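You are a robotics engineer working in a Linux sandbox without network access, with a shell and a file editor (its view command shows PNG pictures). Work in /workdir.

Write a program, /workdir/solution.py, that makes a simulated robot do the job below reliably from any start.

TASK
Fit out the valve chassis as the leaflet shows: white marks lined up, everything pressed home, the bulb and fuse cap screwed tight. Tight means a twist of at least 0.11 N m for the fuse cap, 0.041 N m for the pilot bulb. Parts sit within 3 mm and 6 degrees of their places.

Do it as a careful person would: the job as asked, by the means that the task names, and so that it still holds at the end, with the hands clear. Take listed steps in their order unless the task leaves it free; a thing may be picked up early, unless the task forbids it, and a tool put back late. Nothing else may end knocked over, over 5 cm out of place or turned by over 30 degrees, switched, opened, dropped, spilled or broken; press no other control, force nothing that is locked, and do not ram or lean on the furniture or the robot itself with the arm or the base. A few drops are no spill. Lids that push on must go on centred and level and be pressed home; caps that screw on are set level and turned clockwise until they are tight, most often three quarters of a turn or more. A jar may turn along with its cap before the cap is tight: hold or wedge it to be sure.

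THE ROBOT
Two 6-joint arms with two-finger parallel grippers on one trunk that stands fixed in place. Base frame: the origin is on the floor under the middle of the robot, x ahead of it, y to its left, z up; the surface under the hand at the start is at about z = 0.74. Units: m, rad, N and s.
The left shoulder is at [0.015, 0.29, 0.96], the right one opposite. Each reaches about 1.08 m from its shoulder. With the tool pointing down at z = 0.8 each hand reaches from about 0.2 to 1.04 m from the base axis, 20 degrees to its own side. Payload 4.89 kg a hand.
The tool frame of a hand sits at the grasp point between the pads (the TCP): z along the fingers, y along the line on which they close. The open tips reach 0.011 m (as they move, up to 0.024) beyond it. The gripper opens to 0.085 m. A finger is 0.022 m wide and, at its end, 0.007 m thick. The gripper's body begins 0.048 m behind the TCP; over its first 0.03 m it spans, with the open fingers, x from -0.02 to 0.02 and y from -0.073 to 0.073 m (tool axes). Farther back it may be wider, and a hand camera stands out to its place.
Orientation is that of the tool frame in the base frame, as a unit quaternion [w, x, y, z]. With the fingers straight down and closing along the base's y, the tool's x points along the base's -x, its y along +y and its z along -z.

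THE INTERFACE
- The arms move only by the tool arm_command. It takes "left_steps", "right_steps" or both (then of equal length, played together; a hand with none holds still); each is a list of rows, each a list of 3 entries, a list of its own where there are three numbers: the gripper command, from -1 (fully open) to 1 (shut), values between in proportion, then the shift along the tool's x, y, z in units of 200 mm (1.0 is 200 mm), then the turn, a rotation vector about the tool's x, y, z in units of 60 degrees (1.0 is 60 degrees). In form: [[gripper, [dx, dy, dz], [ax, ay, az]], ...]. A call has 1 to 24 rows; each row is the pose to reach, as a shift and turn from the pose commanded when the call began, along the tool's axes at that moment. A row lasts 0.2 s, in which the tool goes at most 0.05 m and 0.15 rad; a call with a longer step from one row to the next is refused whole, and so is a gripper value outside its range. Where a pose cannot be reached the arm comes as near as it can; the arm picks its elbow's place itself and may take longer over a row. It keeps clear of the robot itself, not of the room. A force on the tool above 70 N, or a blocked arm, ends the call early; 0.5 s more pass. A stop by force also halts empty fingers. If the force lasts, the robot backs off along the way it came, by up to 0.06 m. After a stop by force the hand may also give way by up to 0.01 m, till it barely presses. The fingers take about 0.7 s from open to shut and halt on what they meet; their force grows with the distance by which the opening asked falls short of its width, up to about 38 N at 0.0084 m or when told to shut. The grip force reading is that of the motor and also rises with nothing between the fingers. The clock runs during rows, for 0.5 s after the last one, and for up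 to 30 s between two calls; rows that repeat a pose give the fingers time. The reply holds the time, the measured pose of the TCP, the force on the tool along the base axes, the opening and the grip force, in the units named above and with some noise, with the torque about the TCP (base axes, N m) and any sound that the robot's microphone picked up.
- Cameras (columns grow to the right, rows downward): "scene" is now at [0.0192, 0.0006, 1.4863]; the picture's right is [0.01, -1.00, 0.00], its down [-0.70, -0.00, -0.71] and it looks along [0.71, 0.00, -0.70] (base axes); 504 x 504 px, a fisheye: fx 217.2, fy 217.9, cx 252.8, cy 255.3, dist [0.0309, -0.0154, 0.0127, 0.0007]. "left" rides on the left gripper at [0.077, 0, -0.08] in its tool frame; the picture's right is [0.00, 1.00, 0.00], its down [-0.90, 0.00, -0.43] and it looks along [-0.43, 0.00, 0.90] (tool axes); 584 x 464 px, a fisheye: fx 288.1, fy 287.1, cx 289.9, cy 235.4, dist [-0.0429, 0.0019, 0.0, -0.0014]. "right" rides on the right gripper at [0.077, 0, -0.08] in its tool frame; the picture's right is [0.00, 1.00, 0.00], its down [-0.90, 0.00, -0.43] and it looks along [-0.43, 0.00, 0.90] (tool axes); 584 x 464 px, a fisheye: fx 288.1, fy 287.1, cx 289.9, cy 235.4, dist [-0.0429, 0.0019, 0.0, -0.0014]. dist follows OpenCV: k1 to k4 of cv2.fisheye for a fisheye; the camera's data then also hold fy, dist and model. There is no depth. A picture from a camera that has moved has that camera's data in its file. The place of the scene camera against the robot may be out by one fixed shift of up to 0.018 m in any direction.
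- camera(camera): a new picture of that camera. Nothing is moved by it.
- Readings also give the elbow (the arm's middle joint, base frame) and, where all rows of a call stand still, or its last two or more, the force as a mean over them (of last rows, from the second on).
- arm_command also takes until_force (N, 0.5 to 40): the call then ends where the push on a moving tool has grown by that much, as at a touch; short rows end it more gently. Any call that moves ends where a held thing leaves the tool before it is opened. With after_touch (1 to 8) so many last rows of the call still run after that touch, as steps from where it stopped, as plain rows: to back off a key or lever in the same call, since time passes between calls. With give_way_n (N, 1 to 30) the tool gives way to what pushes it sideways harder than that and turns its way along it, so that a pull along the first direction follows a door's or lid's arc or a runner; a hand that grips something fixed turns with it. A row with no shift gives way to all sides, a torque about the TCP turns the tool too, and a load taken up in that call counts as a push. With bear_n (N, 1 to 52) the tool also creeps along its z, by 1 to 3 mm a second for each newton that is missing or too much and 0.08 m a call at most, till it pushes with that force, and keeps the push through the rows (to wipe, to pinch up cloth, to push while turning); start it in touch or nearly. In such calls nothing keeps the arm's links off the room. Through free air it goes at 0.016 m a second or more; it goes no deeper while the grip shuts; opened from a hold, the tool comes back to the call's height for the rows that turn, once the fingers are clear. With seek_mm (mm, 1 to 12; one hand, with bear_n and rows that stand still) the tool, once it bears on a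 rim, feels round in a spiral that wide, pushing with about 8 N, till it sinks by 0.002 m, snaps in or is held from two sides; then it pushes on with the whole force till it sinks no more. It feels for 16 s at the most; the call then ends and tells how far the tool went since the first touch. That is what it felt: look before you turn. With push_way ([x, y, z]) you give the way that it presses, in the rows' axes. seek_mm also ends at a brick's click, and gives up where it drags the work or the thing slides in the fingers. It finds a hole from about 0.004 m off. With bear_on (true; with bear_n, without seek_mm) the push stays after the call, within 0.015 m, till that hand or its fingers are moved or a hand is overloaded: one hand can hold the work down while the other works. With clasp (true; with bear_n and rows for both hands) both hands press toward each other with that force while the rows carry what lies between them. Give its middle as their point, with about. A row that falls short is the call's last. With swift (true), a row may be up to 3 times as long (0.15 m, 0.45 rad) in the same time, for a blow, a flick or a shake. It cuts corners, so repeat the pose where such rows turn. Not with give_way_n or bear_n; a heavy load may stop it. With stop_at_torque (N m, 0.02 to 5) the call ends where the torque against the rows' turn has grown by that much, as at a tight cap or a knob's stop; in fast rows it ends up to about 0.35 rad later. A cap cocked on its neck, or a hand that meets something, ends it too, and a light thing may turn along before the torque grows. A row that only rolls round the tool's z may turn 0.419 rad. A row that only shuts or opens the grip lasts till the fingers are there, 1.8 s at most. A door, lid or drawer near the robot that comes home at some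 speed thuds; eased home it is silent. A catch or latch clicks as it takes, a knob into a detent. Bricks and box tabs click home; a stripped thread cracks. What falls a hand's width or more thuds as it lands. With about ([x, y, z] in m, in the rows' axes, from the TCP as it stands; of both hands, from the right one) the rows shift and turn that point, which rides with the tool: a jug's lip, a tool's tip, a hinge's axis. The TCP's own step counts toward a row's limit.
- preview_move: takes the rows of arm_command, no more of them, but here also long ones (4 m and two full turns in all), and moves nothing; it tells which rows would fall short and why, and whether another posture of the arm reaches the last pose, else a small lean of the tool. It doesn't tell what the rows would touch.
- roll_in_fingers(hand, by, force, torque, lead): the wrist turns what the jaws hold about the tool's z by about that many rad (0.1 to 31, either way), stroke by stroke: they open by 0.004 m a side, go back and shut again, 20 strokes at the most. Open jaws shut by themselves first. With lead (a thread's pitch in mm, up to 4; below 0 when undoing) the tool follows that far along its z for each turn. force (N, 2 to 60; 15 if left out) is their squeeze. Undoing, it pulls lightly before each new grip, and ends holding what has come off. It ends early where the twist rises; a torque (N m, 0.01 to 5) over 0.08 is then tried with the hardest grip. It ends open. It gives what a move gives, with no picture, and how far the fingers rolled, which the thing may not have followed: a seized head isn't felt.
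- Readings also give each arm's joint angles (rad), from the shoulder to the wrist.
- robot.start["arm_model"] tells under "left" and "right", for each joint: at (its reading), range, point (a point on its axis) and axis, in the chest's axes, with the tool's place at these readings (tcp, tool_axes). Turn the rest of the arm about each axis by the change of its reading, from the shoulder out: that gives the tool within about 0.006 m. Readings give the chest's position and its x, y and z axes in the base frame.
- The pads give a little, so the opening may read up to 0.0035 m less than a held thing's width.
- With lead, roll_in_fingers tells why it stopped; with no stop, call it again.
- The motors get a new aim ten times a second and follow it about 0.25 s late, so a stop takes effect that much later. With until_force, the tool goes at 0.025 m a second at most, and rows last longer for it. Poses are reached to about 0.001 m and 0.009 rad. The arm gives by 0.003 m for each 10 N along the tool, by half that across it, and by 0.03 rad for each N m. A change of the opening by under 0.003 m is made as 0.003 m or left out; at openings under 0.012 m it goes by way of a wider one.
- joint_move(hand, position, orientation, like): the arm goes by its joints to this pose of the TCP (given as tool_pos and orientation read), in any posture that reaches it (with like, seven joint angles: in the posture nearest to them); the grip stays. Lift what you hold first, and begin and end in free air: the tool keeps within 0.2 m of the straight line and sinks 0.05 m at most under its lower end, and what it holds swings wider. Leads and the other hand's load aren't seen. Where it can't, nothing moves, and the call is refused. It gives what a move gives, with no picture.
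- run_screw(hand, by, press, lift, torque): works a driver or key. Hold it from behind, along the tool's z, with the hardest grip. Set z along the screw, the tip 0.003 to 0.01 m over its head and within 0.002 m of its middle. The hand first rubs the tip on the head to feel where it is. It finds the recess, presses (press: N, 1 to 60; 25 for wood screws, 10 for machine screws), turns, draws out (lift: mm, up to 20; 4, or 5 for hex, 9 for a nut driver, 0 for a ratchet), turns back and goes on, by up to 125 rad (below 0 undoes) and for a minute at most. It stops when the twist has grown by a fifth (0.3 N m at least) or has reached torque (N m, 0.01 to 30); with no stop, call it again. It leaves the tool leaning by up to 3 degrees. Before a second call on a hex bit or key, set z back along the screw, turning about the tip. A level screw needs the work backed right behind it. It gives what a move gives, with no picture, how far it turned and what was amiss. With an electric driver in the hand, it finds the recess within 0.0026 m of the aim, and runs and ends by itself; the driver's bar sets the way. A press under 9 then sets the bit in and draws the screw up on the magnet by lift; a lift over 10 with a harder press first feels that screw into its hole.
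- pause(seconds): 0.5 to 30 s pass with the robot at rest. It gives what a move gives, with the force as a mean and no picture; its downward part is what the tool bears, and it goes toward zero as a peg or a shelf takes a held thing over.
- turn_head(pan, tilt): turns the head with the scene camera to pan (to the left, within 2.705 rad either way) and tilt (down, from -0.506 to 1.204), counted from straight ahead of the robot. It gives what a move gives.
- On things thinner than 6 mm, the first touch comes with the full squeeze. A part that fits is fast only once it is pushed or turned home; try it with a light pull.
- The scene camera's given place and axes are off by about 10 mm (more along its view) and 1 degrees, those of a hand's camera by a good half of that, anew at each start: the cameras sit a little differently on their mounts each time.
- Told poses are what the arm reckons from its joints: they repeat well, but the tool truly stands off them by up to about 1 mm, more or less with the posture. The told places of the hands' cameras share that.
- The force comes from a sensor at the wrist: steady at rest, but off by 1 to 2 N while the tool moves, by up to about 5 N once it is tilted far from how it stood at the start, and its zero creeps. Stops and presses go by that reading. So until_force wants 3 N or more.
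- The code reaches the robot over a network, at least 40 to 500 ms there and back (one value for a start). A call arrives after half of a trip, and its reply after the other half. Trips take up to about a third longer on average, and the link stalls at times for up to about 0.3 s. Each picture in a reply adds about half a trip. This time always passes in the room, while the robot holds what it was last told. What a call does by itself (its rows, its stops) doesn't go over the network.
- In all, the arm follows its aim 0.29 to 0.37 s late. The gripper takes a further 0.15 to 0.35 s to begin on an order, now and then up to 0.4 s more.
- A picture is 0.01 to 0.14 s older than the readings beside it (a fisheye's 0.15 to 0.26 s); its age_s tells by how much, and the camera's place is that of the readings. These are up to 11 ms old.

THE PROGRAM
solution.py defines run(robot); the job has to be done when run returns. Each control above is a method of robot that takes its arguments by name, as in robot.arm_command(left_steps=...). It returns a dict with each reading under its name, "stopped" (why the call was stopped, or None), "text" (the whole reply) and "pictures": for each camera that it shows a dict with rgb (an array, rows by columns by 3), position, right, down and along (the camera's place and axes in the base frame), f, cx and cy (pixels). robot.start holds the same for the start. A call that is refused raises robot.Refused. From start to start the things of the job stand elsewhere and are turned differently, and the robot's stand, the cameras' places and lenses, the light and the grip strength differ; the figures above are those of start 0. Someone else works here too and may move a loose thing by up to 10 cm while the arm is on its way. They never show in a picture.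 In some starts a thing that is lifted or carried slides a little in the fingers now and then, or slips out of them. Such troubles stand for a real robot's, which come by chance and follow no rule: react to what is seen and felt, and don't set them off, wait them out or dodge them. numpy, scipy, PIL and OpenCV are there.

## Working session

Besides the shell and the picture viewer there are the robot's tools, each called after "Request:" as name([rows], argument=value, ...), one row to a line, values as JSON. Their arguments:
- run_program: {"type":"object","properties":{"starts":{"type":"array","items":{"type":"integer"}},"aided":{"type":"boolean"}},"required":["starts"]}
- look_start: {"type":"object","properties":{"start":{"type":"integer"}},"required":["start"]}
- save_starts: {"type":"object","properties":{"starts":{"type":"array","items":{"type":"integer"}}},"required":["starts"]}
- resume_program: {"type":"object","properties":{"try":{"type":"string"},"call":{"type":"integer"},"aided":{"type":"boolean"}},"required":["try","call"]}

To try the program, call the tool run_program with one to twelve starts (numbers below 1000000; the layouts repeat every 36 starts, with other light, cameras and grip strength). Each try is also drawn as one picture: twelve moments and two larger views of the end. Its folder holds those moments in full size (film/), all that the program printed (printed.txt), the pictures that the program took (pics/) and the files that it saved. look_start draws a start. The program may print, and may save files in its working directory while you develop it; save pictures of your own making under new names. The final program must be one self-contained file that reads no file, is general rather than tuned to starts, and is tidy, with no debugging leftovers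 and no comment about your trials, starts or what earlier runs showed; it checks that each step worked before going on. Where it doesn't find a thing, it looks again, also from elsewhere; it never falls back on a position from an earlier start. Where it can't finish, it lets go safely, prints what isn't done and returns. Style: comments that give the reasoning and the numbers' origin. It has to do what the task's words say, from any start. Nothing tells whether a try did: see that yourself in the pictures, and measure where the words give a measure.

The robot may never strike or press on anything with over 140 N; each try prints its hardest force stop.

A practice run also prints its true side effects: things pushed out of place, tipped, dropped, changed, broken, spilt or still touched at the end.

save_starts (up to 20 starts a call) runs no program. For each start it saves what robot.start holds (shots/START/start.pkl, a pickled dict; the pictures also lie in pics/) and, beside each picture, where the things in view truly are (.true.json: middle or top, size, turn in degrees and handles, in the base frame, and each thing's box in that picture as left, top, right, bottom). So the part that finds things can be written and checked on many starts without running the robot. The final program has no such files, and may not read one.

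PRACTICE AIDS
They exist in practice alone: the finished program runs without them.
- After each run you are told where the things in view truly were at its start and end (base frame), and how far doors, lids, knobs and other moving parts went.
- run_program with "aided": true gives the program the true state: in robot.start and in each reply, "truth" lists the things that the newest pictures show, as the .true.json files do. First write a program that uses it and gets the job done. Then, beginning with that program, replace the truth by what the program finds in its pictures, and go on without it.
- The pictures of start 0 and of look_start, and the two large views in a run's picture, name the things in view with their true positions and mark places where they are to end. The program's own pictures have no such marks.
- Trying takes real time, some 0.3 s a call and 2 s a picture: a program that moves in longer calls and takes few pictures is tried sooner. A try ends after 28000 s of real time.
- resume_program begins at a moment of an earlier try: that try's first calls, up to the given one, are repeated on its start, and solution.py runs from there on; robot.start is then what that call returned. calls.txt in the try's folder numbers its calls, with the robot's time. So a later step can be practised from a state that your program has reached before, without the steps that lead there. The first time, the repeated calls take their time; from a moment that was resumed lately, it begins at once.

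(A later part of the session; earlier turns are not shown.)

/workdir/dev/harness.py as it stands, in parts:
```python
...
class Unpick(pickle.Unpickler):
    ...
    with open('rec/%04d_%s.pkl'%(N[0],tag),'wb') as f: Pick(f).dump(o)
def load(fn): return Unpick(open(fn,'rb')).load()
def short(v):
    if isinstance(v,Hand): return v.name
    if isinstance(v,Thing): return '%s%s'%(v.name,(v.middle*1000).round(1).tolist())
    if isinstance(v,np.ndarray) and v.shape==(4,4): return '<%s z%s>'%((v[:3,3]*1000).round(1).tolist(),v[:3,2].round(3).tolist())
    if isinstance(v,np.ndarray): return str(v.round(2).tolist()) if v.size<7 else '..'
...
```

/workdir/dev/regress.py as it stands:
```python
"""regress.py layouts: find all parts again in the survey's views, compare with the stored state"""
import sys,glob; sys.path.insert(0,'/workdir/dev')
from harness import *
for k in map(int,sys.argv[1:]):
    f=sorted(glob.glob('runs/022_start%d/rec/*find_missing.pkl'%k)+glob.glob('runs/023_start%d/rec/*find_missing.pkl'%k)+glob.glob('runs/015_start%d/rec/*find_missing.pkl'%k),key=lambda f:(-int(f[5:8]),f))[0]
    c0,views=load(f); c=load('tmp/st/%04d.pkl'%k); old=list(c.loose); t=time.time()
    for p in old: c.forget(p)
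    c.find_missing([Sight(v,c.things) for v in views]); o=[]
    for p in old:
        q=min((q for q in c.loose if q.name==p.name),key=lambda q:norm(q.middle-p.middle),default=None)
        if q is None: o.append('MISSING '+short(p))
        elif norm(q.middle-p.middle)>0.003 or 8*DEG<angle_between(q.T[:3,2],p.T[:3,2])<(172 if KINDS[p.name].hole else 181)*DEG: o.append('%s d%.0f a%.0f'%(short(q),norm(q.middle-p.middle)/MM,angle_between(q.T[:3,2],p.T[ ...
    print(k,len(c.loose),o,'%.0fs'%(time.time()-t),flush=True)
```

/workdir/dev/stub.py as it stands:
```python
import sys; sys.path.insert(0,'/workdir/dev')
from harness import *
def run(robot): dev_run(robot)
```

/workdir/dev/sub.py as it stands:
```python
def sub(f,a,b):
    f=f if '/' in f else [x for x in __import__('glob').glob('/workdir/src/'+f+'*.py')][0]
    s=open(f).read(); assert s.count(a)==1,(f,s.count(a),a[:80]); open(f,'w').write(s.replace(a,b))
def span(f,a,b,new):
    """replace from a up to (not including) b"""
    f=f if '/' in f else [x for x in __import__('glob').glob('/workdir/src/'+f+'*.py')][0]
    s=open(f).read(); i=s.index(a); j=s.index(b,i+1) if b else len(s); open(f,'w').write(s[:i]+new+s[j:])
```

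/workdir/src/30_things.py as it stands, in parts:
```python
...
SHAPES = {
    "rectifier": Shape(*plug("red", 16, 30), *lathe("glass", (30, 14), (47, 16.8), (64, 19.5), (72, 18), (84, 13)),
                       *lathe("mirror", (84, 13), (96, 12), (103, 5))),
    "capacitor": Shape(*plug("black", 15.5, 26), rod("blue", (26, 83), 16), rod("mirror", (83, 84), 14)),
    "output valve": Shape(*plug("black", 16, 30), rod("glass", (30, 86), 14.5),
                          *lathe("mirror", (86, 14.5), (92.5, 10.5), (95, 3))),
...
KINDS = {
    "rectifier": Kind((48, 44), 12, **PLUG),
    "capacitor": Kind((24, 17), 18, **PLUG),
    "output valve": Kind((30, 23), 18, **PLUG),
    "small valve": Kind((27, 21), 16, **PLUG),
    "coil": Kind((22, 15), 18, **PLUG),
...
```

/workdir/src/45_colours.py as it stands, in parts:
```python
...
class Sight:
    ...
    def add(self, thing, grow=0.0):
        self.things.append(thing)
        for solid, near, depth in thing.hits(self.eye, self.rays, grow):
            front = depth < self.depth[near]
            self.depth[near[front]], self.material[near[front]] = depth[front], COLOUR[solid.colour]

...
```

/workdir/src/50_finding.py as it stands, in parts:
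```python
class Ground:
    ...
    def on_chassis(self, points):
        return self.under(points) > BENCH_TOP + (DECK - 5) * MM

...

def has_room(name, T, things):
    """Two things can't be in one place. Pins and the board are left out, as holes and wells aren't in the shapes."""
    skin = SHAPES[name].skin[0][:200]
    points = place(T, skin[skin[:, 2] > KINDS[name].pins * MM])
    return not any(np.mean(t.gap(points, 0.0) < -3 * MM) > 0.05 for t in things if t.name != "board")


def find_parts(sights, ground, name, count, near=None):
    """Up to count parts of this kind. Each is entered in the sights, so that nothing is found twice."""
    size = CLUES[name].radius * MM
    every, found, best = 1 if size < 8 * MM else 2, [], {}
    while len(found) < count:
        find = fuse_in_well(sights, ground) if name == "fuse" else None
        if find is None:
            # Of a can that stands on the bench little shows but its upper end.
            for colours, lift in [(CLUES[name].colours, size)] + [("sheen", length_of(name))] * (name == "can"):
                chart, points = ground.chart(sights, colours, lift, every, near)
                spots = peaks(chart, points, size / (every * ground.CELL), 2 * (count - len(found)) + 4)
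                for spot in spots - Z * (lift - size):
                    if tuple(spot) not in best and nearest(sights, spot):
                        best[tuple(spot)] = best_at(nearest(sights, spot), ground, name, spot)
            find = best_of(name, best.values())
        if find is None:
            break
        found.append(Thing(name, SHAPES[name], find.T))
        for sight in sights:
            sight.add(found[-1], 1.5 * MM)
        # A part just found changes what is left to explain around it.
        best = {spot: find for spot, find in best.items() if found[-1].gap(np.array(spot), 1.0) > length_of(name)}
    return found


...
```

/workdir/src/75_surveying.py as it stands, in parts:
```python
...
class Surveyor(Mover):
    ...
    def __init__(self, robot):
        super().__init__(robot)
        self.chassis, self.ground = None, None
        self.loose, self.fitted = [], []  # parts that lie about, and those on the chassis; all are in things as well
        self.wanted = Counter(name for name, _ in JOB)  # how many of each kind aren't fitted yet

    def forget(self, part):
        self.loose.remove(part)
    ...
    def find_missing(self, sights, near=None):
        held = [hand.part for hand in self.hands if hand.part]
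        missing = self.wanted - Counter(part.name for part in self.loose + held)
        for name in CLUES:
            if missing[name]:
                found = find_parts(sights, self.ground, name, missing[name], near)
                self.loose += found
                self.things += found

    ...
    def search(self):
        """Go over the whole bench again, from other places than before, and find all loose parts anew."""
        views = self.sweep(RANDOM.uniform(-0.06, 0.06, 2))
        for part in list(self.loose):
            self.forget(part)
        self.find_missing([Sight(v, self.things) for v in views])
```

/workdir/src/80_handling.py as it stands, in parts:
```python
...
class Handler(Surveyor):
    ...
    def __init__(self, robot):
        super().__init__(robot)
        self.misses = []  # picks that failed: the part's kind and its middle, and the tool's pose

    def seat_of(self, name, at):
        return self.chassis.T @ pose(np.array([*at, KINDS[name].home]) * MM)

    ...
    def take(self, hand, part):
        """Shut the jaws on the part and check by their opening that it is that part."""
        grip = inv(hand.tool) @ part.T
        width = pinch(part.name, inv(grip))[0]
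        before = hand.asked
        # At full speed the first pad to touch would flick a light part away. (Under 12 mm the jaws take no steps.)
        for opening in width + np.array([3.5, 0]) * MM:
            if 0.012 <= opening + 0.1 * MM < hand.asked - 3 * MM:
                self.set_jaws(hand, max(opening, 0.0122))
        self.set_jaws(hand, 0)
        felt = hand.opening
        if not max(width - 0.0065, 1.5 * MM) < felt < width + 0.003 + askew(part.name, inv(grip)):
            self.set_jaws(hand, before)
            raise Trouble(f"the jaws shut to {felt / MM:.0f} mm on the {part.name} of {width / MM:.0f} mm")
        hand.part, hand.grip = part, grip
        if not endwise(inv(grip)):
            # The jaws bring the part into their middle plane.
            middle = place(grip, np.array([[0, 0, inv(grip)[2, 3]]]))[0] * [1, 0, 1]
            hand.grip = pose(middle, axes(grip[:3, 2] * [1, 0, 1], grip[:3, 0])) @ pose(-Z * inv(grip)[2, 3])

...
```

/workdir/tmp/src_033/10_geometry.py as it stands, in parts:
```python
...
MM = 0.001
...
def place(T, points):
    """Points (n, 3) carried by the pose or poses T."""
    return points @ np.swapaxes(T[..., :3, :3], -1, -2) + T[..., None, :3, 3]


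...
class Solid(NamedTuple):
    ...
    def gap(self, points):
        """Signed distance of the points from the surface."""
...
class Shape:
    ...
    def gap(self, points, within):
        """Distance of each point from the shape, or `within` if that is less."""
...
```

```bash
cd /workdir && python3 - <<'E'
import sys; sys.path.insert(0,'dev')
from sub import *
span('50','def has_room(','def find_parts(','''def has_room(name, T, things):
    """Two things can't be in one place. Pins and the board are left out, as holes and wells aren't in the shapes.

    The fuse is as thin as a knob's shaft, so its axis is tested in place of its skin."""
    skin = SHAPES[name].skin[0][:200]
    points, depth = (skin * Z, 1.5 * MM) if name == "fuse" else (skin[skin[:, 2] > KINDS[name].pins * MM], 3 * MM)
    return not any(np.mean(t.gap(place(T, points), 0.0) < -depth) > 0.05 for t in things if t.name != "board")


''')
sub('50','def find_parts(sights, ground, name, count, near=None):','def find_parts(sights, ground, name, count, near, also_on_chassis):')
sub('50','''                for spot in spots - Z * (lift - size):
''','''                for spot in spots[also_on_chassis | ~ground.on_chassis(spots)] - Z * (lift - size):
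''')
sub('75','''  # how many of each kind aren't fitted yet
''','''  # how many of each kind aren't fitted yet
        self.strays = set()  # the kinds that may lie on the chassis: once one was held, or wasn't found elsewhere
''')
sub('75','find_parts(sights, self.ground, name, missing[name], near)','find_parts(sights, self.ground, name, missing[name], near, name in self.strays)')
sub('80','''        hand.part, hand.grip = part, grip
''','''        hand.part, hand.grip = part, grip
        self.strays.add(part.name)
''')
sub('95','''            self.misses = []
            self.search()
''','''            self.misses = []
            self.strays.add(name)
            self.search()
''')
sub('/workdir/dev/harness.py',"def load(fn): return Unpick(open(fn,'rb')).load()","""def load(fn):
    o=Unpick(open(fn,'rb')).load()
    for c in (o,o[0] if isinstance(o,tuple) else None,o[0][0] if isinstance(o,tuple) and isinstance(o[0],tuple) else None):
        if isinstance(c,Job): c.strays=getattr(c,'strays',set()); c.misses=getattr(c,'misses',[])
    return o""")
E
export OMP_NUM_THREADS=1 OPENBLAS_NUM_THREADS=1
(python3 dev/regress.py 0 1 2 3 4 5 6 7 8 9 > tmp/r1.txt 2>&1 &) ; python3 dev/regress.py 10 11 12 13 14 15 16 17 18 19; sleep 5; cat tmp/r1.txt; cat dev/plan.py
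```

```text
10 19 [] 34s
11 19 ['capacitor[622.6, 278.0, 788.1] d11 a1'] 22s
12 19 [] 26s
13 19 [] 26s
14 19 [] 25s
15 19 [] 27s
16 19 [] 26s
17 19 [] 28s
18 19 [] 28s
19 19 ['coil[822.7, 289.2, 784.1] d12 a52', 'output valve[884.5, 352.1, 793.6] d14 a0'] 27s
0 19 [] 31s
1 19 [] 28s
2 19 [] 27s
3 19 [] 28s
4 19 [] 22s
5 19 [] 33s
6 19 [] 27s
7 19 [] 25s
8 19 [] 25s
"""plan.py STATE.pkl...: offline pick planning in the job's order"""
import sys,glob; sys.path.insert(0,'/workdir/dev')
from harness import *
def fake(c):
    def play(paths,hold=0,**o):
        for h,p in paths.items(): h.aim=h.tool=p[-1]
        return True
    c.play=play
for fn in sys.argv[1:]:
    c=load(fn); fake(c); c.doubtful=[]; c.misses=[]; c.play({h:h.rest[None] for h in c.hands}); o=[]; t0=time.time()
    for name,at in JOB:
        seat=c.seat_of(name,at); finals=c.final_costs(name,seat)
        for k in range(4):
            part=c.choose(name,finals)
            awkward=[t for t in c.loose if t.name==name]
            obstacles=c.propped_by(part) if part else awkward+[n for t in awkward for n in c.neighbours(t,0.04)]
            ob=next((t for t in obstacles if c.plan_pick(t)),None)
            if not ob: break
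            cost,h,g,w=c.plan_pick(ob); h.part,h.grip,h.opening=ob,inv(g),pinch(ob.name,g)[0]; h.aim=h.tool=pose(Z*.07)@ob.T@g; was=short(ob); c.forget(ob)
            try: c.lay_down(h)
            except Trouble as e: o.append('TROUBLE %s'%e); h.part=None; ob.T=pose([.3,0,.9]); h.aim=h.tool=h.rest
            ob.T[2,3]+=0.004; c.loose.append(ob); c.things.append(ob); o.append('\n  SHIFT %s %s %.1f tool%s -> %s z%.2f\n '%(was,h.name[0],cost,short((ob.T@g)[:3,2]),short(ob),ob.T[2,2]))
        if part is None:
            o.append('NONE:%s'%[(short(t),short(c.plan_shove(t))) for t in awkward]); part=awkward[0] if awkward else None
        else:
            cost,h,g,w=c.plan_pick(part,finals) or (99,c.hands[0],0,0); o.append('%s%.1f'%(h.name[0].upper(),cost))
        if part is None: part=Thing(name,SHAPES[name],seat); c.things.append(part)
        else: c.loose.remove(part)
        part.T=seat; c.fitted.append(part)
        if KINDS[name].torque: o.append('(%s)'%' '.join((lambda r:'%.1f/%.0f'%(r[0],r[2]/DEG) if r else '-')(c.turning_room(h,part)) for h in c.hands))
    print(fn.split('/')[-1 if 'tmp' in fn else 1],' '.join(o),'%.0fs'%(time.time()-t0),flush=True)
```

```bash
cd /workdir && cat tmp/r1.txt | tail -1 && export OMP_NUM_THREADS=1 OPENBLAS_NUM_THREADS=1 && python3 dev/plan.py tmp/st/0003.pkl && cp dev/stub.py solution.py
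```

```text
9 19 ['coil[822.8, 73.8, 773.1] d3 a4', 'output valve[883.4, 99.1, 755.6] d15 a2'] 29s
0003.pkl L1.5 L1.2 L1.2 L1.3 L1.8 L1.7 L1.7 L1.2 L1.3 R1.2 R1.2 R1.2 R3.0 (1.8/0 1.8/0) L0.7 R1.6 R2.0 (1.7/0 1.7/2) R0.4 R1.7 L0.2 27s
```

Request:
run_program(starts=[38,51,42,53,47,43], aided=true)

```text
start 38: the program ran to its end; ended at 2585 s after 1287 calls; force stops 1, the hardest at 70 N; side effects: none; picture: runs/035_start38/film.png
truly, at the start (base frame, m): valve chassis middle [0.783, -0.02, 0.787], turned -90.0 degrees; long fuse middle [0.707, -0.268, 0.76], turned -90.0 degrees; rectifier valve middle [0.958, 0.03, 0.758], turned -68.0 degrees; smoothing capacitor middle [0.627, 0.135, 0.756], turned -163.0 degrees; output valve middle [0.649, 0.426, 0.755], turned 112.0 degrees; output valve middle [0.819, 0.464, 0.755], turned 14.0 degrees; small valve middle [0.949, 0.141, 0.754], turned 31.0 degrees; small valve middle [0.61, -0.046, 0.754], turned -150.0 degrees; small valve middle [0.625, 0.047, 0.754], turned 63.0 degrees; coil module middle [0.976, 0.37, 0.756], turned 46.0 degrees; coil module middle [0.612, 0.271, 0.756], turned -83.0 degrees; screening can middle [0.641, -0.331, 0.766], turned 129.0 degrees; screening can middle [0.678, -0.478, 0.759], turned -57.0 degrees; screening can middle [0.782, -0.232, 0.774], turned 82.0 degrees; pilot bulb middle [0.655, -0.195, 0.746], turned 170.0 degrees; fuse cap middle [0.693, -0.398, 0.766], turned 143.0 degrees
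truly, at the end (base frame, m): valve chassis middle [0.783, -0.02, 0.787], turned -90.0 degrees; rectifier valve middle [0.849, 0.042, 0.832], turned -90.0 degrees; smoothing capacitor middle [0.849, -0.02, 0.823], turned -90.0 degrees; output valve middle [0.849, -0.082, 0.828], turned -90.0 degrees; output valve middle [0.849, -0.144, 0.828], turned -90.0 degrees; coil module middle [0.783, -0.082, 0.819], turned -90.0 degrees; coil module middle [0.783, 0.042, 0.819], turned -90.0 degrees; screening can middle [0.783, -0.02, 0.821], turned -61.0 degrees; screening can middle [0.783, 0.104, 0.821], turned 42.0 degrees; screening can middle [0.783, -0.144, 0.821], turned -17.0 degrees; fuse cap middle [0.717, 0.108, 0.804], turned 138.0 degrees; bulb hood middle [0.717, 0.048, 0.802], turned 0.0 degrees; small knob middle [0.717, -0.02, 0.793], turned -50.0 degrees; small knob middle [0.717, -0.082, 0.793], turned 70.0 degrees; tuning knob middle [0.717, -0.144, 0.793], turned 6.0 degrees; fittings holder middle [0.774, -0.33, 0.748], turned -90.0 degrees
rectifier: the rectifier has moved in the jaws
capacitor: the capacitor has moved in the jaws
capacitor: the capacitor has moved in the jaws
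output valve: the output valve has moved in the jaws
output valve: the output valve has moved in the jaws
output valve: the output valve has moved in the jaws
output valve: the output valve has moved in the jaws

start 51: the program ran to its end; ended at 2419 s after 1235 calls; force stops 0; side effects: none; picture: runs/035_start51/film.png
truly, at the start (base frame, m): valve chassis middle [0.733, -0.07, 0.787], turned -90.0 degrees; long fuse middle [0.657, -0.318, 0.76], turned -90.0 degrees; rectifier valve middle [0.593, 0.109, 0.758], turned -80.0 degrees; smoothing capacitor middle [0.584, 0.305, 0.756], turned -83.0 degrees; output valve middle [0.731, 0.418, 0.755], turned -2.0 degrees; output valve middle [0.881, -0.116, 0.755], turned -38.0 degrees; small valve middle [0.902, 0.34, 0.754], turned -125.0 degrees; small valve middle [0.642, 0.388, 0.754], turned 118.0 degrees; small valve middle [0.587, 0.205, 0.754], turned -179.0 degrees; coil module middle [0.569, -0.039, 0.756], turned -78.0 degrees; coil module middle [0.87, 0.136, 0.756], turned -41.0 degrees; screening can middle [0.876, -0.318, 0.759], turned -76.0 degrees; screening can middle [0.741, -0.523, 0.759], turned 23.0 degrees; screening can middle [0.597, -0.422, 0.767], turned -133.0 degrees; pilot bulb middle [0.589, -0.231, 0.746], turned 50.0 degrees; fuse cap middle [0.558, -0.372, 0.75], turned 131.0 degrees
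truly, at the end (base frame, m): valve chassis middle [0.733, -0.07, 0.787], turned -90.0 degrees; rectifier valve middle [0.799, -0.008, 0.832], turned -90.0 degrees; smoothing capacitor middle [0.799, -0.07, 0.823], turned -91.0 degrees; output valve middle [0.799, -0.132, 0.828], turned -90.0 degrees; output valve middle [0.799, -0.194, 0.828], turned -90.0 degrees; coil module middle [0.733, -0.008, 0.819], turned -90.0 degrees; coil module middle [0.733, -0.132, 0.819], turned -90.0 degrees; screening can middle [0.733, -0.194, 0.821], turned 47.0 degrees; screening can middle [0.733, 0.054, 0.821], turned -45.0 degrees; screening can middle [0.733, -0.07, 0.821], turned 27.0 degrees; fuse cap middle [0.667, 0.058, 0.804], turned 114.0 degrees; bulb hood middle [0.667, -0.002, 0.802], turned -129.0 degrees; small knob middle [0.667, -0.132, 0.793], turned 28.0 degrees; small knob middle [0.667, -0.07, 0.793], turned -25.0 degrees; tuning knob middle [0.667, -0.194, 0.793], turned 17.0 degrees; fittings holder middle [0.723, -0.38, 0.748], turned -90.0 degrees
output valve: the output valve has moved in the jaws
small valve: the small valve stopped +2.0 mm from its seat's rim
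hood: the hood can't be made out in the left hand

start 42: the program ran to its end; ended at 2560 s after 1329 calls; force stops 0; side effects: none; picture: runs/035_start42/film.png
truly, at the start (base frame, m): valve chassis middle [0.748, -0.007, 0.787], turned -105.0 degrees; long fuse middle [0.706, -0.272, 0.76], turned -90.0 degrees; rectifier valve middle [0.767, 0.432, 0.758], turned -144.0 degrees; smoothing capacitor middle [0.956, 0.384, 0.756], turned -58.0 degrees; output valve middle [0.622, 0.263, 0.755], turned -161.0 degrees; output valve middle [1.008, 0.108, 0.755], turned -75.0 degrees; small valve middle [0.612, 0.363, 0.754], turned -64.0 degrees; small valve middle [0.873, 0.456, 0.754], turned 90.0 degrees; small valve middle [0.653, 0.304, 0.754], turned 9.0 degrees; coil module middle [0.681, 0.477, 0.756], turned 84.0 degrees; coil module middle [1.046, 0.217, 0.756], turned -49.0 degrees; screening can middle [0.874, -0.336, 0.772], turned -45.0 degrees; screening can middle [0.638, -0.238, 0.759], turned 85.0 degrees; screening can middle [0.774, -0.492, 0.759], turned -167.0 degrees; pilot bulb middle [0.763, -0.224, 0.746], turned 0.0 degrees; fuse cap middle [0.917, -0.291, 0.75], turned -29.0 degrees
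truly, at the end (base frame, m): valve chassis middle [0.748, -0.007, 0.787], turned -105.0 degrees; rectifier valve middle [0.828, 0.036, 0.832], turned -105.0 degrees; smoothing capacitor middle [0.812, -0.024, 0.823], turned -106.0 degrees; output valve middle [0.796, -0.084, 0.828], turned -105.0 degrees; output valve middle [0.78, -0.144, 0.828], turned -104.0 degrees; coil module middle [0.764, 0.053, 0.819], turned -105.0 degrees; coil module middle [0.732, -0.067, 0.819], turned -105.0 degrees; screening can middle [0.78, 0.113, 0.821], turned 129.0 degrees; screening can middle [0.716, -0.127, 0.821], turned 32.0 degrees; screening can middle [0.748, -0.007, 0.821], turned 148.0 degrees; fuse cap middle [0.717, 0.134, 0.804], turned 13.0 degrees; bulb hood middle [0.702, 0.076, 0.802], turned 3.0 degrees; small knob middle [0.684, 0.01, 0.793], turned 48.0 degrees; small knob middle [0.668, -0.05, 0.793], turned -27.0 degrees; tuning knob middle [0.652, -0.11, 0.793], turned -19.0 degrees; fittings holder middle [0.772, -0.334, 0.748], turned -90.0 degrees
output valve: the output valve has moved in the jaws
coil: the coil isn't where it was seen
bulb: a bulb had to be shifted first

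start 53: the program ran to its end; ended at 2568 s after 1318 calls; force stops 0; side effects: none; picture: runs/035_start53/film.png
truly, at the start (base frame, m): valve chassis middle [0.733, 0.03, 0.787], turned -90.0 degrees; long fuse middle [0.608, -0.248, 0.76], turned -90.0 degrees; rectifier valve middle [0.974, 0.237, 0.758], turned -7.0 degrees; smoothing capacitor middle [0.897, 0.074, 0.756], turned -100.0 degrees; output valve middle [0.817, 0.503, 0.755], turned -104.0 degrees; output valve middle [0.876, 0.231, 0.755], turned -10.0 degrees; small valve middle [0.885, 0.165, 0.754], turned 72.0 degrees; small valve middle [0.569, 0.05, 0.754], turned 132.0 degrees; small valve middle [0.572, 0.4, 0.754], turned -26.0 degrees; coil module middle [0.576, 0.269, 0.756], turned 55.0 degrees; coil module middle [0.881, 0.364, 0.756], turned 67.0 degrees; screening can middle [0.53, -0.122, 0.758], turned -122.0 degrees; screening can middle [0.765, -0.247, 0.775], turned -5.0 degrees; screening can middle [0.53, -0.184, 0.759], turned -131.0 degrees; pilot bulb middle [0.929, -0.072, 0.746], turned 157.0 degrees; fuse cap middle [0.541, -0.327, 0.749], turned -137.0 degrees
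truly, at the end (base frame, m): valve chassis middle [0.733, 0.03, 0.787], turned -90.0 degrees; rectifier valve middle [0.799, 0.092, 0.832], turned -90.0 degrees; smoothing capacitor middle [0.799, 0.03, 0.823], turned -90.0 degrees; output valve middle [0.799, -0.094, 0.828], turned -90.0 degrees; output valve middle [0.799, -0.032, 0.828], turned -90.0 degrees; coil module middle [0.733, 0.092, 0.819], turned -91.0 degrees; coil module middle [0.733, -0.032, 0.819], turned -90.0 degrees; screening can middle [0.733, -0.094, 0.821], turned -150.0 degrees; screening can middle [0.733, 0.154, 0.821], turned 89.0 degrees; screening can middle [0.733, 0.03, 0.821], turned -60.0 degrees; fuse cap middle [0.667, 0.158, 0.804], turned 126.0 degrees; bulb hood middle [0.667, 0.098, 0.802], turned 164.0 degrees; small knob middle [0.667, -0.032, 0.793], turned 109.0 degrees; small knob middle [0.667, 0.03, 0.793], turned 55.0 degrees; tuning knob middle [0.667, -0.094, 0.793], turned 17.0 degrees; fittings holder middle [0.674, -0.309, 0.748], turned -90.0 degrees
coil: the jaws shut to 0 mm on the coil of 32 mm
bulb: a bulb had to be shifted first
fuse cap: the fuse cap didn't find its way in

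start 47: the program ran to its end; ended at 2871 s after 1411 calls; force stops 0; side effects: none; picture: runs/035_start47/film.png
truly, at the start (base frame, m): valve chassis middle [0.633, 0.03, 0.787], turned -90.0 degrees; long fuse middle [0.557, -0.218, 0.76], turned -90.0 degrees; rectifier valve middle [0.767, 0.378, 0.758], turned -159.0 degrees; smoothing capacitor middle [0.623, 0.278, 0.788], turned -150.0 degrees; output valve middle [0.46, 0.43, 0.755], turned 148.0 degrees; output valve middle [0.758, 0.25, 0.755], turned -52.0 degrees; small valve middle [0.701, 0.53, 0.754], turned 140.0 degrees; small valve middle [0.451, 0.293, 0.754], turned -149.0 degrees; small valve middle [0.457, 0.14, 0.754], turned 180.0 degrees; coil module middle [0.801, 0.155, 0.756], turned 63.0 degrees; coil module middle [0.594, 0.484, 0.756], turned -43.0 degrees; screening can middle [0.532, -0.429, 0.759], turned 149.0 degrees; screening can middle [0.494, -0.162, 0.759], turned -8.0 degrees; screening can middle [0.767, -0.367, 0.758], turned -57.0 degrees; pilot bulb middle [0.652, -0.173, 0.746], turned 26.0 degrees; fuse cap middle [0.607, -0.329, 0.766], turned 126.0 degrees
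truly, at the end (base frame, m): valve chassis middle [0.633, 0.03, 0.787], turned -90.0 degrees; rectifier valve middle [0.699, 0.092, 0.832], turned -89.0 degrees; smoothing capacitor middle [0.7, 0.03, 0.823], turned -90.0 degrees; output valve middle [0.699, -0.094, 0.828], turned -90.0 degrees; output valve middle [0.699, -0.032, 0.828], turned -90.0 degrees; coil module middle [0.633, -0.032, 0.819], turned -90.0 degrees; coil module middle [0.633, 0.092, 0.819], turned -90.0 degrees; screening can middle [0.633, 0.03, 0.821], turned 33.0 degrees; screening can middle [0.632, 0.154, 0.821], turned 16.0 degrees; screening can middle [0.633, -0.094, 0.821], turned 1.0 degrees; fuse cap middle [0.566, 0.158, 0.804], turned -174.0 degrees; bulb hood middle [0.567, 0.098, 0.802], turned -17.0 degrees; small knob middle [0.567, 0.03, 0.793], turned -171.0 degrees; small knob middle [0.567, -0.032, 0.793], turned -150.0 degrees; tuning knob middle [0.567, -0.094, 0.793], turned 169.0 degrees; valve holder middle [0.623, 0.34, 0.75], turned -90.0 degrees
capacitor: the capacitor isn't where it was seen
capacitor: no capacitor was known to lie where a hand can take it
small valve: the small valve has moved in the jaws
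coil: the coil can't be made out in the left hand
coil: the coil can't be made out in the left hand
coil: the coil can't be made out in the right hand
coil: the coil didn't find its way in
bulb: a bulb had to be shifted first
fuse cap: from close by, the fuse cap lies otherwise than it seemed to
fuse cap: the fuse cap didn't find its way in
small knob: the small knob can't be made out in the right hand

start 43: the program ran to its end; ended at 2840 s after 1480 calls; force stops 0; side effects: wj knob on the floor; picture: runs/035_start43/film.png
truly, at the start (base frame, m): valve chassis middle [0.733, -0.12, 0.787], turned -90.0 degrees; long fuse middle [0.693, -0.343, 0.76], turned -96.0 degrees; rectifier valve middle [0.889, -0.027, 0.758], turned 149.0 degrees; smoothing capacitor middle [0.94, 0.259, 0.756], turned -97.0 degrees; output valve middle [0.859, 0.157, 0.755], turned -49.0 degrees; output valve middle [0.579, 0.197, 0.755], turned -128.0 degrees; small valve middle [0.711, 0.374, 0.754], turned 130.0 degrees; small valve middle [0.647, 0.322, 0.754], turned 86.0 degrees; small valve middle [0.574, -0.083, 0.754], turned 167.0 degrees; coil module middle [0.918, 0.332, 0.756], turned 25.0 degrees; coil module middle [0.582, 0.109, 0.756], turned -139.0 degrees; screening can middle [0.752, -0.466, 0.775], turned 29.0 degrees; screening can middle [0.881, -0.396, 0.758], turned 149.0 degrees; screening can middle [0.924, -0.492, 0.759], turned 180.0 degrees; pilot bulb middle [0.56, -0.34, 0.746], turned -93.0 degrees; fuse cap middle [0.586, -0.468, 0.75], turned 96.0 degrees
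truly, at the end (base frame, m): valve chassis middle [0.733, -0.12, 0.787], turned -90.0 degrees; rectifier valve middle [0.8, -0.058, 0.833], turned -91.0 degrees; smoothing capacitor middle [0.799, -0.12, 0.823], turned -90.0 degrees; output valve middle [0.799, -0.244, 0.828], turned -90.0 degrees; output valve middle [0.799, -0.182, 0.828], turned -90.0 degrees; coil module middle [0.733, -0.182, 0.819], turned -89.0 degrees; coil module middle [0.733, -0.058, 0.819], turned -90.0 degrees; screening can middle [0.733, 0.004, 0.821], turned 98.0 degrees; screening can middle [0.733, -0.244, 0.821], turned 30.0 degrees; screening can middle [0.733, -0.12, 0.821], turned -163.0 degrees; fuse cap middle [0.667, 0.008, 0.804], turned 62.0 degrees; bulb hood middle [0.667, -0.052, 0.802], turned 104.0 degrees; small knob middle [0.667, -0.12, 0.793], turned 82.0 degrees; fittings holder middle [0.753, -0.411, 0.748], turned -96.0 degrees
rectifier: the rectifier has moved in the jaws
rectifier: the rectifier stopped -3.9 mm from its seat's rim
small knob: the small knob left the right hand
small knob: no small knob was known to lie where a hand can take it
small knob: no small knob was known to lie where a hand can take it
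small knob: no small knob was known to lie where a hand can take it
small knob: no small knob was known to lie where a hand can take it
small knob: no small knob was known to lie where a hand can take it
small knob: no small knob was known to lie where a hand can take it
small knob: no small knob was known to lie where a hand can take it
small knob: no small knob was known to lie where a hand can take it
small knob: no small knob was known to lie where a hand can take it
small knob: no small knob was known to lie where a hand can take it
small knob: no small knob was known to lie where a hand can take it
small knob: no small knob was known to lie where a hand can take it
small knob: no small knob was known to lie where a hand can take it
small knob: no small knob was known to lie where a hand can take it
small knob: no small knob was known to lie where a hand can take it
STOPPED 17 the small knob isn't home after 16 attempts
```

```bash
cd /workdir && python3 dev/vlog.py 035_start43 | tail -8 | cut -c1-300; grep -n "left the right hand" runs/035_start43/log.txt | head -2; n=$(grep -n "left the right hand" runs/035_start43/log.txt | head -1 | cut -d: -f1); sed -n "$((n-32)),$((n+12))p" runs/035_start43/log.txt | cut -c1-420
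```

```text
can N731 R g.62 h-0.4 >L g.81 c.85 40.6 40.6 40.6 [snap] x-0.3 
can N788 R g.79 h-0.3 >L g.70 >R g.57 c.76 40.4 40.4 40.4 [snap] x-0.3 
bulb N864 R g.81 >L g.47 c.66 54.8 54.8 50.6 50.6 rrrrrrTTx-0.3 
fuse N938 R g.70 c.61 40.0 40.0 40.0 x-0.4 
hood N972 R g.64 h0.2 >L g.43 c.79 45.3 45.3 45.3 [snap] x-0.2 
fuse cap N1028 R g.53 h0.9 c.69 61.2 61.2 56.5 56.5 rrrrrrTTx-0.4 
small kno N1092 R g.67 h-0.0 c.69 44.8 44.8 44.8 [snap] x-0.3 
small kno N1136 R [thud] [thud, thud] !the small knob left the ri! !no small knob was known to! !no small knob was known to! !no small knob was known to! !no small knob was known to! !no small knob was known to! !no small knob was known to! !no small knob was known to! !no small knob was known to! !
1591:# make_ready TROUBLE the small knob left the right hand
1592:!! small knob: the small knob left the right hand
1132 t2318.1 2   r p[666.1, -121.0, 846.0] F[-0.2, 0.0, -0.6] M[0.0, -0.04, 0.01] w33.8 g0
# put_in right -> None cpu 0.3
1133 t2320.1 1   r p[666.2, -120.9, 846.0] F[-0.2, 0.1, -0.5] M[-0.02, -0.04, 0.0] w0.0 g31
1134 t2321.6 3   l p[479.2, 499.9, 1020.4] F[1.7, 0.1, 0.5] M[0.0, 0.27, -0.03] w84.7 g0 r p[666.3, -121.2, 848.8] F[-0.1, -0.2, -1.0] M[0.03, -0.01, 0.01] w0.0 g32
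1135 t2325.9 19 {'until_force': 4}  r p[666.8, -119.6, 825.8] F[-0.2, -0.5, 0.8] M[0.08, 0.0, 0.03] w0.0 g31 STOP stopped in row 18 (right hand): the force on the tool changed by as much as was asked; the commanded pose now 
1136 t2327.2 2   r p[666.2, -121.3, 848.5] F[-0.4, 0.0, -1.0] M[0.01, -0.06, 0.01] w0.0 g32
# press_top small knob[666.7, -120.2, 793.0] -> -0.328 cpu 0.5
## FIT small knob (62, -66) t 2327.2 N 1136
# plan_pick small knob[866.6, -204.9, 749.0] -> (0.124 right <[0.0, 0.0, 31.1] z[0.0, 0.0, -1.0]> 0.043) cpu 0.2
# plan_pick small knob[866.6, -204.9, 749.0] -> (0.124 right <[0.0, 0.0, 31.1] z[0.0, 0.0, -1.0]> 0.043) cpu 0.2
1137 t2333.3 14   l p[480.2, 500.1, 1020.2] F[1.4, 0.0, 1.3] M[0.01, 0.22, -0.01] w84.7 g0 r p[902.7, -203.6, 834.0] F[-0.3, -0.4, 0.1] M[0.06, -0.05, 0.02] w0.0 g31
1138 camera right
# refresh  -> None cpu 0.1
# plan_pick small knob[866.7, -204.8, 749.0] -> (0.0736 right <[0.0, 0.0, 31.1] z[0.0, 0.0, -1.0]> 0.043) cpu 0.2
1139 t2339.1 19   l p[480.2, 499.9, 1086.1] F[1.2, 0.3, 0.9] M[-0.04, 0.19, -0.01] w84.7 g0 r p[869.2, -204.7, 907.3] F[0.4, -0.2, -0.3] M[0.05, 0.06, 0.02] w42.9 g0
1140 t2341.2 6   l p[479.1, 499.6, 1020.1] F[1.3, 0.1, 1.1] M[0.01, 0.22, 0.0] w84.7 g0 r p[866.8, -204.5, 841.0] F[-0.3, -0.5, 0.2] M[0.08, -0.03, 0.01] w42.9 g0
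1141 camera right
# refresh  -> None cpu 0.1
# located small knob[866.5, -204.8, 749.0] -> <[866.9, -204.9, 740.0] z[-0.0, -0.0, 1.0]> cpu 0.2
1142 t2343.0 1   r p[866.6, -205.5, 811.9] F[0.1, -0.1, 0.5] M[0.02, 0.02, 0.03] w42.9 g0
1143 t2345.4 4 {'until_force': 6}  r p[866.7, -205.7, 771.7] F[-0.2, -0.1, 0.6] M[0.03, -0.02, 0.02] w42.9 g0
1144 t2346.9 1   r p[866.8, -205.7, 771.9] F[-0.3, -0.1, 0.5] M[0.02, -0.03, 0.02] w28.9 g0
1145 t2348.6 1   r p[866.8, -205.7, 771.9] F[-0.2, -0.2, 0.4] M[0.04, -0.03, 0.02] w24.7 g0
1146 t2350.1 1   r p[866.8, -205.7, 771.9] F[-0.2, -0.1, 0.5] M[0.03, -0.03, 0.03] w24.7 g34
1147 t2351.4 2   r p[866.6, -205.7, 783.9] F[-0.7, -0.1, -0.5] M[0.01, -0.07, -0.02] w24.7 g34
1148 t2352.9 3   r p[866.3, -205.6, 841.5] F[-0.2, -0.4, -0.8] M[0.06, -0.01, 0.01] w24.7 g35
# pick_up small knob[866.9, -204.9, 749.0] -> right cpu 1.3
1149 t2359.7 24   l p[653.2, 133.2, 889.5] F[1.9, 0.0, 0.9] M[0.1, 0.22, -0.22] w84.7 g0 r p[584.9, 127.5, 883.6] F[-1.2, 0.2, 1.4] M[-0.16, -0.01, -0.14] w24.7 g34
1150 t2360.8 1   l p[653.3, 133.5, 889.6] F[1.8, 0.1, 1.0] M[0.1, 0.2, -0.2] w84.7 g0 r p[585.1, 127.4, 883.8] F[-1.0, 0.1, 1.3] M[-0.14, 0.02, -0.1] w24.7 g34
1151 camera left
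1152 t2362.6 5   r p[585.1, 127.5, 883.7] F[-1.5, 0.1, 1.6] M[-0.15, 0.0, -0.16] w3.0 g2 STOP stopped in row 4 (right hand): the held thing left the tool; the commanded pose is now the measured one ['heard: thud']
1153 t2364.8 0 {'seconds': 1.5}  l p[653.1, 133.8, 889.5] F[1.9, -0.1, 0.7] M[0.09, 0.23, -0.22] w84.7 g0 r p[585.0, 127.5, 883.7] F[-1.3, 0.1, 1.4] M[-0.14, -0.01, -0.14] w0.0 g29 ['heard: thud, thud']
# make_ready TROUBLE the small knob left the right hand
!! small knob: the small knob left the right hand
1154 t2370.6 24   l p[656.1, 125.5, 899.3] F[1.5, 0.1, 0.6] M[0.03, 0.23, -0.06] w84.7 g0 r p[480.1, -499.9, 1020.4] F[0.0, -0.2, 0.5] M[0.06, 0.02, 0.01] w0.0 g30
1155 t2372.0 3   l p[663.2, 123.9, 911.1] F[1.1, 0.0, 0.5] M[0.0, 0.18, -0.02] w84.7 g0 r p[480.0, -500.0, 1020.4] F[-0.1, -0.2, 0.1] M[0.04, -0.01, 0.02] w0.0 g30
1156 camera left
1157 t2375.0 8   l p[612.3, 38.8, 881.7] F[0.7, 0.4, 0.6] M[-0.07, 0.15, 0.02] w84.7 g0 r p[480.3, -499.9, 1020.3] F[-0.2, -0.3, 0.2] M[0.07, -0.03, 0.02] w0.0 g29
1158 camera left
# found small knob[756.6, 12.0, 806.7]
# refresh  -> None cpu 1.1
# look_over  -> None cpu 1.2
# plan_pick small knob[756.6, 12.0, 806.7] -> None cpu 0.2
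# plan_pick small knob[756.6, 12.0, 806.7] -> None cpu 5.7
# plan_shove small knob[756.6, 12.0, 806.7] -> None cpu 0.1
```

```bash
cd /workdir && grep -n "STOP" runs/035_start38/log.txt | grep -v "grown by\|torque asked\|has grown" | cut -c1-420 | head -20
```

```text
143:112 t232.8 21 {'until_force': 10}  r p[846.5, 39.8, 867.8] F[0.4, -0.6, 0.7] M[0.05, 0.01, 0.01] w38.3 g46 STOP stopped in row 19 (right hand): the force on the tool changed by as much as was asked; the commanded pose now 
165:128 t261.1 19 {'until_force': 4}  l p[849.0, 41.7, 907.9] F[-0.4, -0.5, 1.2] M[0.09, -0.08, -0.02] w0.0 g32 STOP stopped in row 19 (left hand): the force on the tool changed by as much as was asked; the commanded pose now l
269:199 t403.6 21 {'until_force': 10}  r p[849.3, -20.4, 875.2] F[-0.7, -0.2, -0.4] M[0.04, -0.22, 0.01] w30.7 g45 STOP stopped in row 15 (right hand): the force on the tool changed by as much as was asked; the commanded pose now 
302:225 t440.7 20 {'until_force': 4}  r p[849.0, -20.2, 889.5] F[-0.2, 0.1, 1.2] M[0.01, 0.0, 0.01] w0.0 g37 STOP stopped in row 20 (right hand): the force on the tool changed by as much as was asked; the commanded pose now 
409:298 t590.4 21 {'until_force': 10}  r p[849.3, -82.5, 876.3] F[-1.5, 0.3, 0.2] M[0.0, -0.11, 0.02] w28.4 g46 STOP stopped in row 19 (right hand): the force on the tool changed by as much as was asked; the commanded pose now 
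430:313 t613.6 19 {'until_force': 4}  r p[849.5, -81.7, 900.3] F[-0.7, -0.8, 1.2] M[0.08, -0.12, 0.03] w0.0 g37 STOP stopped in row 18 (right hand): the force on the tool changed by as much as was asked; the commanded pose now 
534:384 t758.4 21 {'until_force': 10}  r p[849.7, -144.4, 877.4] F[0.1, -0.9, 0.9] M[0.16, -0.06, 0.01] w28.1 g46 STOP stopped in row 19 (right hand): the force on the tool changed by as much as was asked; the commanded pose now 
555:399 t781.7 19 {'until_force': 4}  r p[848.6, -144.7, 900.2] F[-0.2, -0.2, 0.6] M[0.02, -0.05, 0.03] w0.0 g35 STOP stopped in row 19 (right hand): the force on the tool changed by as much as was asked; the commanded pose now 
616:441 t862.2 21 {'until_force': 10}  r p[783.8, 104.6, 864.2] F[-0.3, -0.1, 0.9] M[0.04, -0.04, 0.02] w25.7 g46 STOP stopped in row 19 (right hand): the force on the tool changed by as much as was asked; the commanded pose now 
638:457 t890.3 19 {'until_force': 4}  l p[782.9, 104.1, 880.7] F[-0.5, -0.9, 2.1] M[0.17, -0.09, 0.04] w0.0 g23 STOP stopped in row 19 (left hand): the force on the tool changed by as much as was asked; the commanded pose now l
699:500 t974.9 21 {'until_force': 10}  l p[783.4, -20.9, 858.8] F[-0.1, -0.4, 1.1] M[0.15, -0.08, 0.01] w25.7 g46 STOP stopped in row 19 (left hand): the force on the tool changed by as much as was asked; the commanded pose now l
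720:515 t998.3 19 {'until_force': 4}  l p[783.0, -20.2, 880.8] F[-0.1, -0.6, 2.1] M[0.1, -0.03, 0.05] w0.0 g36 STOP stopped in row 19 (left hand): the force on the tool changed by as much as was asked; the commanded pose now l
784:561 t1091.0 21 {'until_force': 10}  r p[781.9, -144.8, 860.5] F[-0.3, -1.1, 1.0] M[0.09, -0.06, 0.02] w26.4 g40 STOP stopped in row 19 (right hand): the force on the tool changed by as much as was asked; the commanded pose now 
805:576 t1115.0 19 {'until_force': 4}  r p[783.7, -144.0, 881.0] F[0.3, -0.7, 1.1] M[0.11, 0.03, 0.01] w0.0 g36 STOP stopped in row 19 (right hand): the force on the tool changed by as much as was asked; the commanded pose now 
865:618 t1194.0 21 {'until_force': 10}  r p[783.3, 42.1, 864.8] F[0.0, 0.6, 1.3] M[0.1, -0.02, 0.02] w32.0 g46 STOP stopped in row 18 (right hand): the force on the tool changed by as much as was asked; the commanded pose now 
889:636 t1221.2 19 {'until_force': 4}  r p[783.4, 41.5, 881.2] F[-0.1, -0.3, 0.8] M[0.07, -0.02, 0.02] w0.0 g36 STOP stopped in row 19 (right hand): the force on the tool changed by as much as was asked; the commanded pose now 
949:679 t1303.6 21 {'until_force': 10}  r p[782.9, -82.6, 874.5] F[-0.4, -0.6, 0.8] M[0.07, -0.05, 0.02] w32.0 g46 STOP stopped in row 11 (right hand): the force on the tool changed by as much as was asked; the commanded pose now 
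953:681 t1308.1 21 {'until_force': 10}  r p[783.2, -82.1, 871.8] F[0.0, 0.0, 0.8] M[-0.02, -0.02, 0.02] w32.0 g46 STOP stopped in row 13 (right hand): the force on the tool changed by as much as was asked; the commanded pose now 
988:709 t1346.8 19 {'until_force': 4}  r p[783.5, -82.0, 885.2] F[0.0, 0.4, 0.9] M[-0.05, 0.0, 0.02] w0.0 g36 STOP stopped in row 16 (right hand): the force on the tool changed by as much as was asked; the commanded pose now 
1002:723 t1364.4 2   r p[783.5, -81.9, 881.4] F[-2.4, 0.4, 3.4] M[-0.09, 0.06, 0.02] w0.0 g36 STOP stopped in row 2 (right hand): the force on the tool passed its limit at 70 N (the readings are from after the ['heard: snap', 'stops so far: 1, the hardest at 70 N']
```

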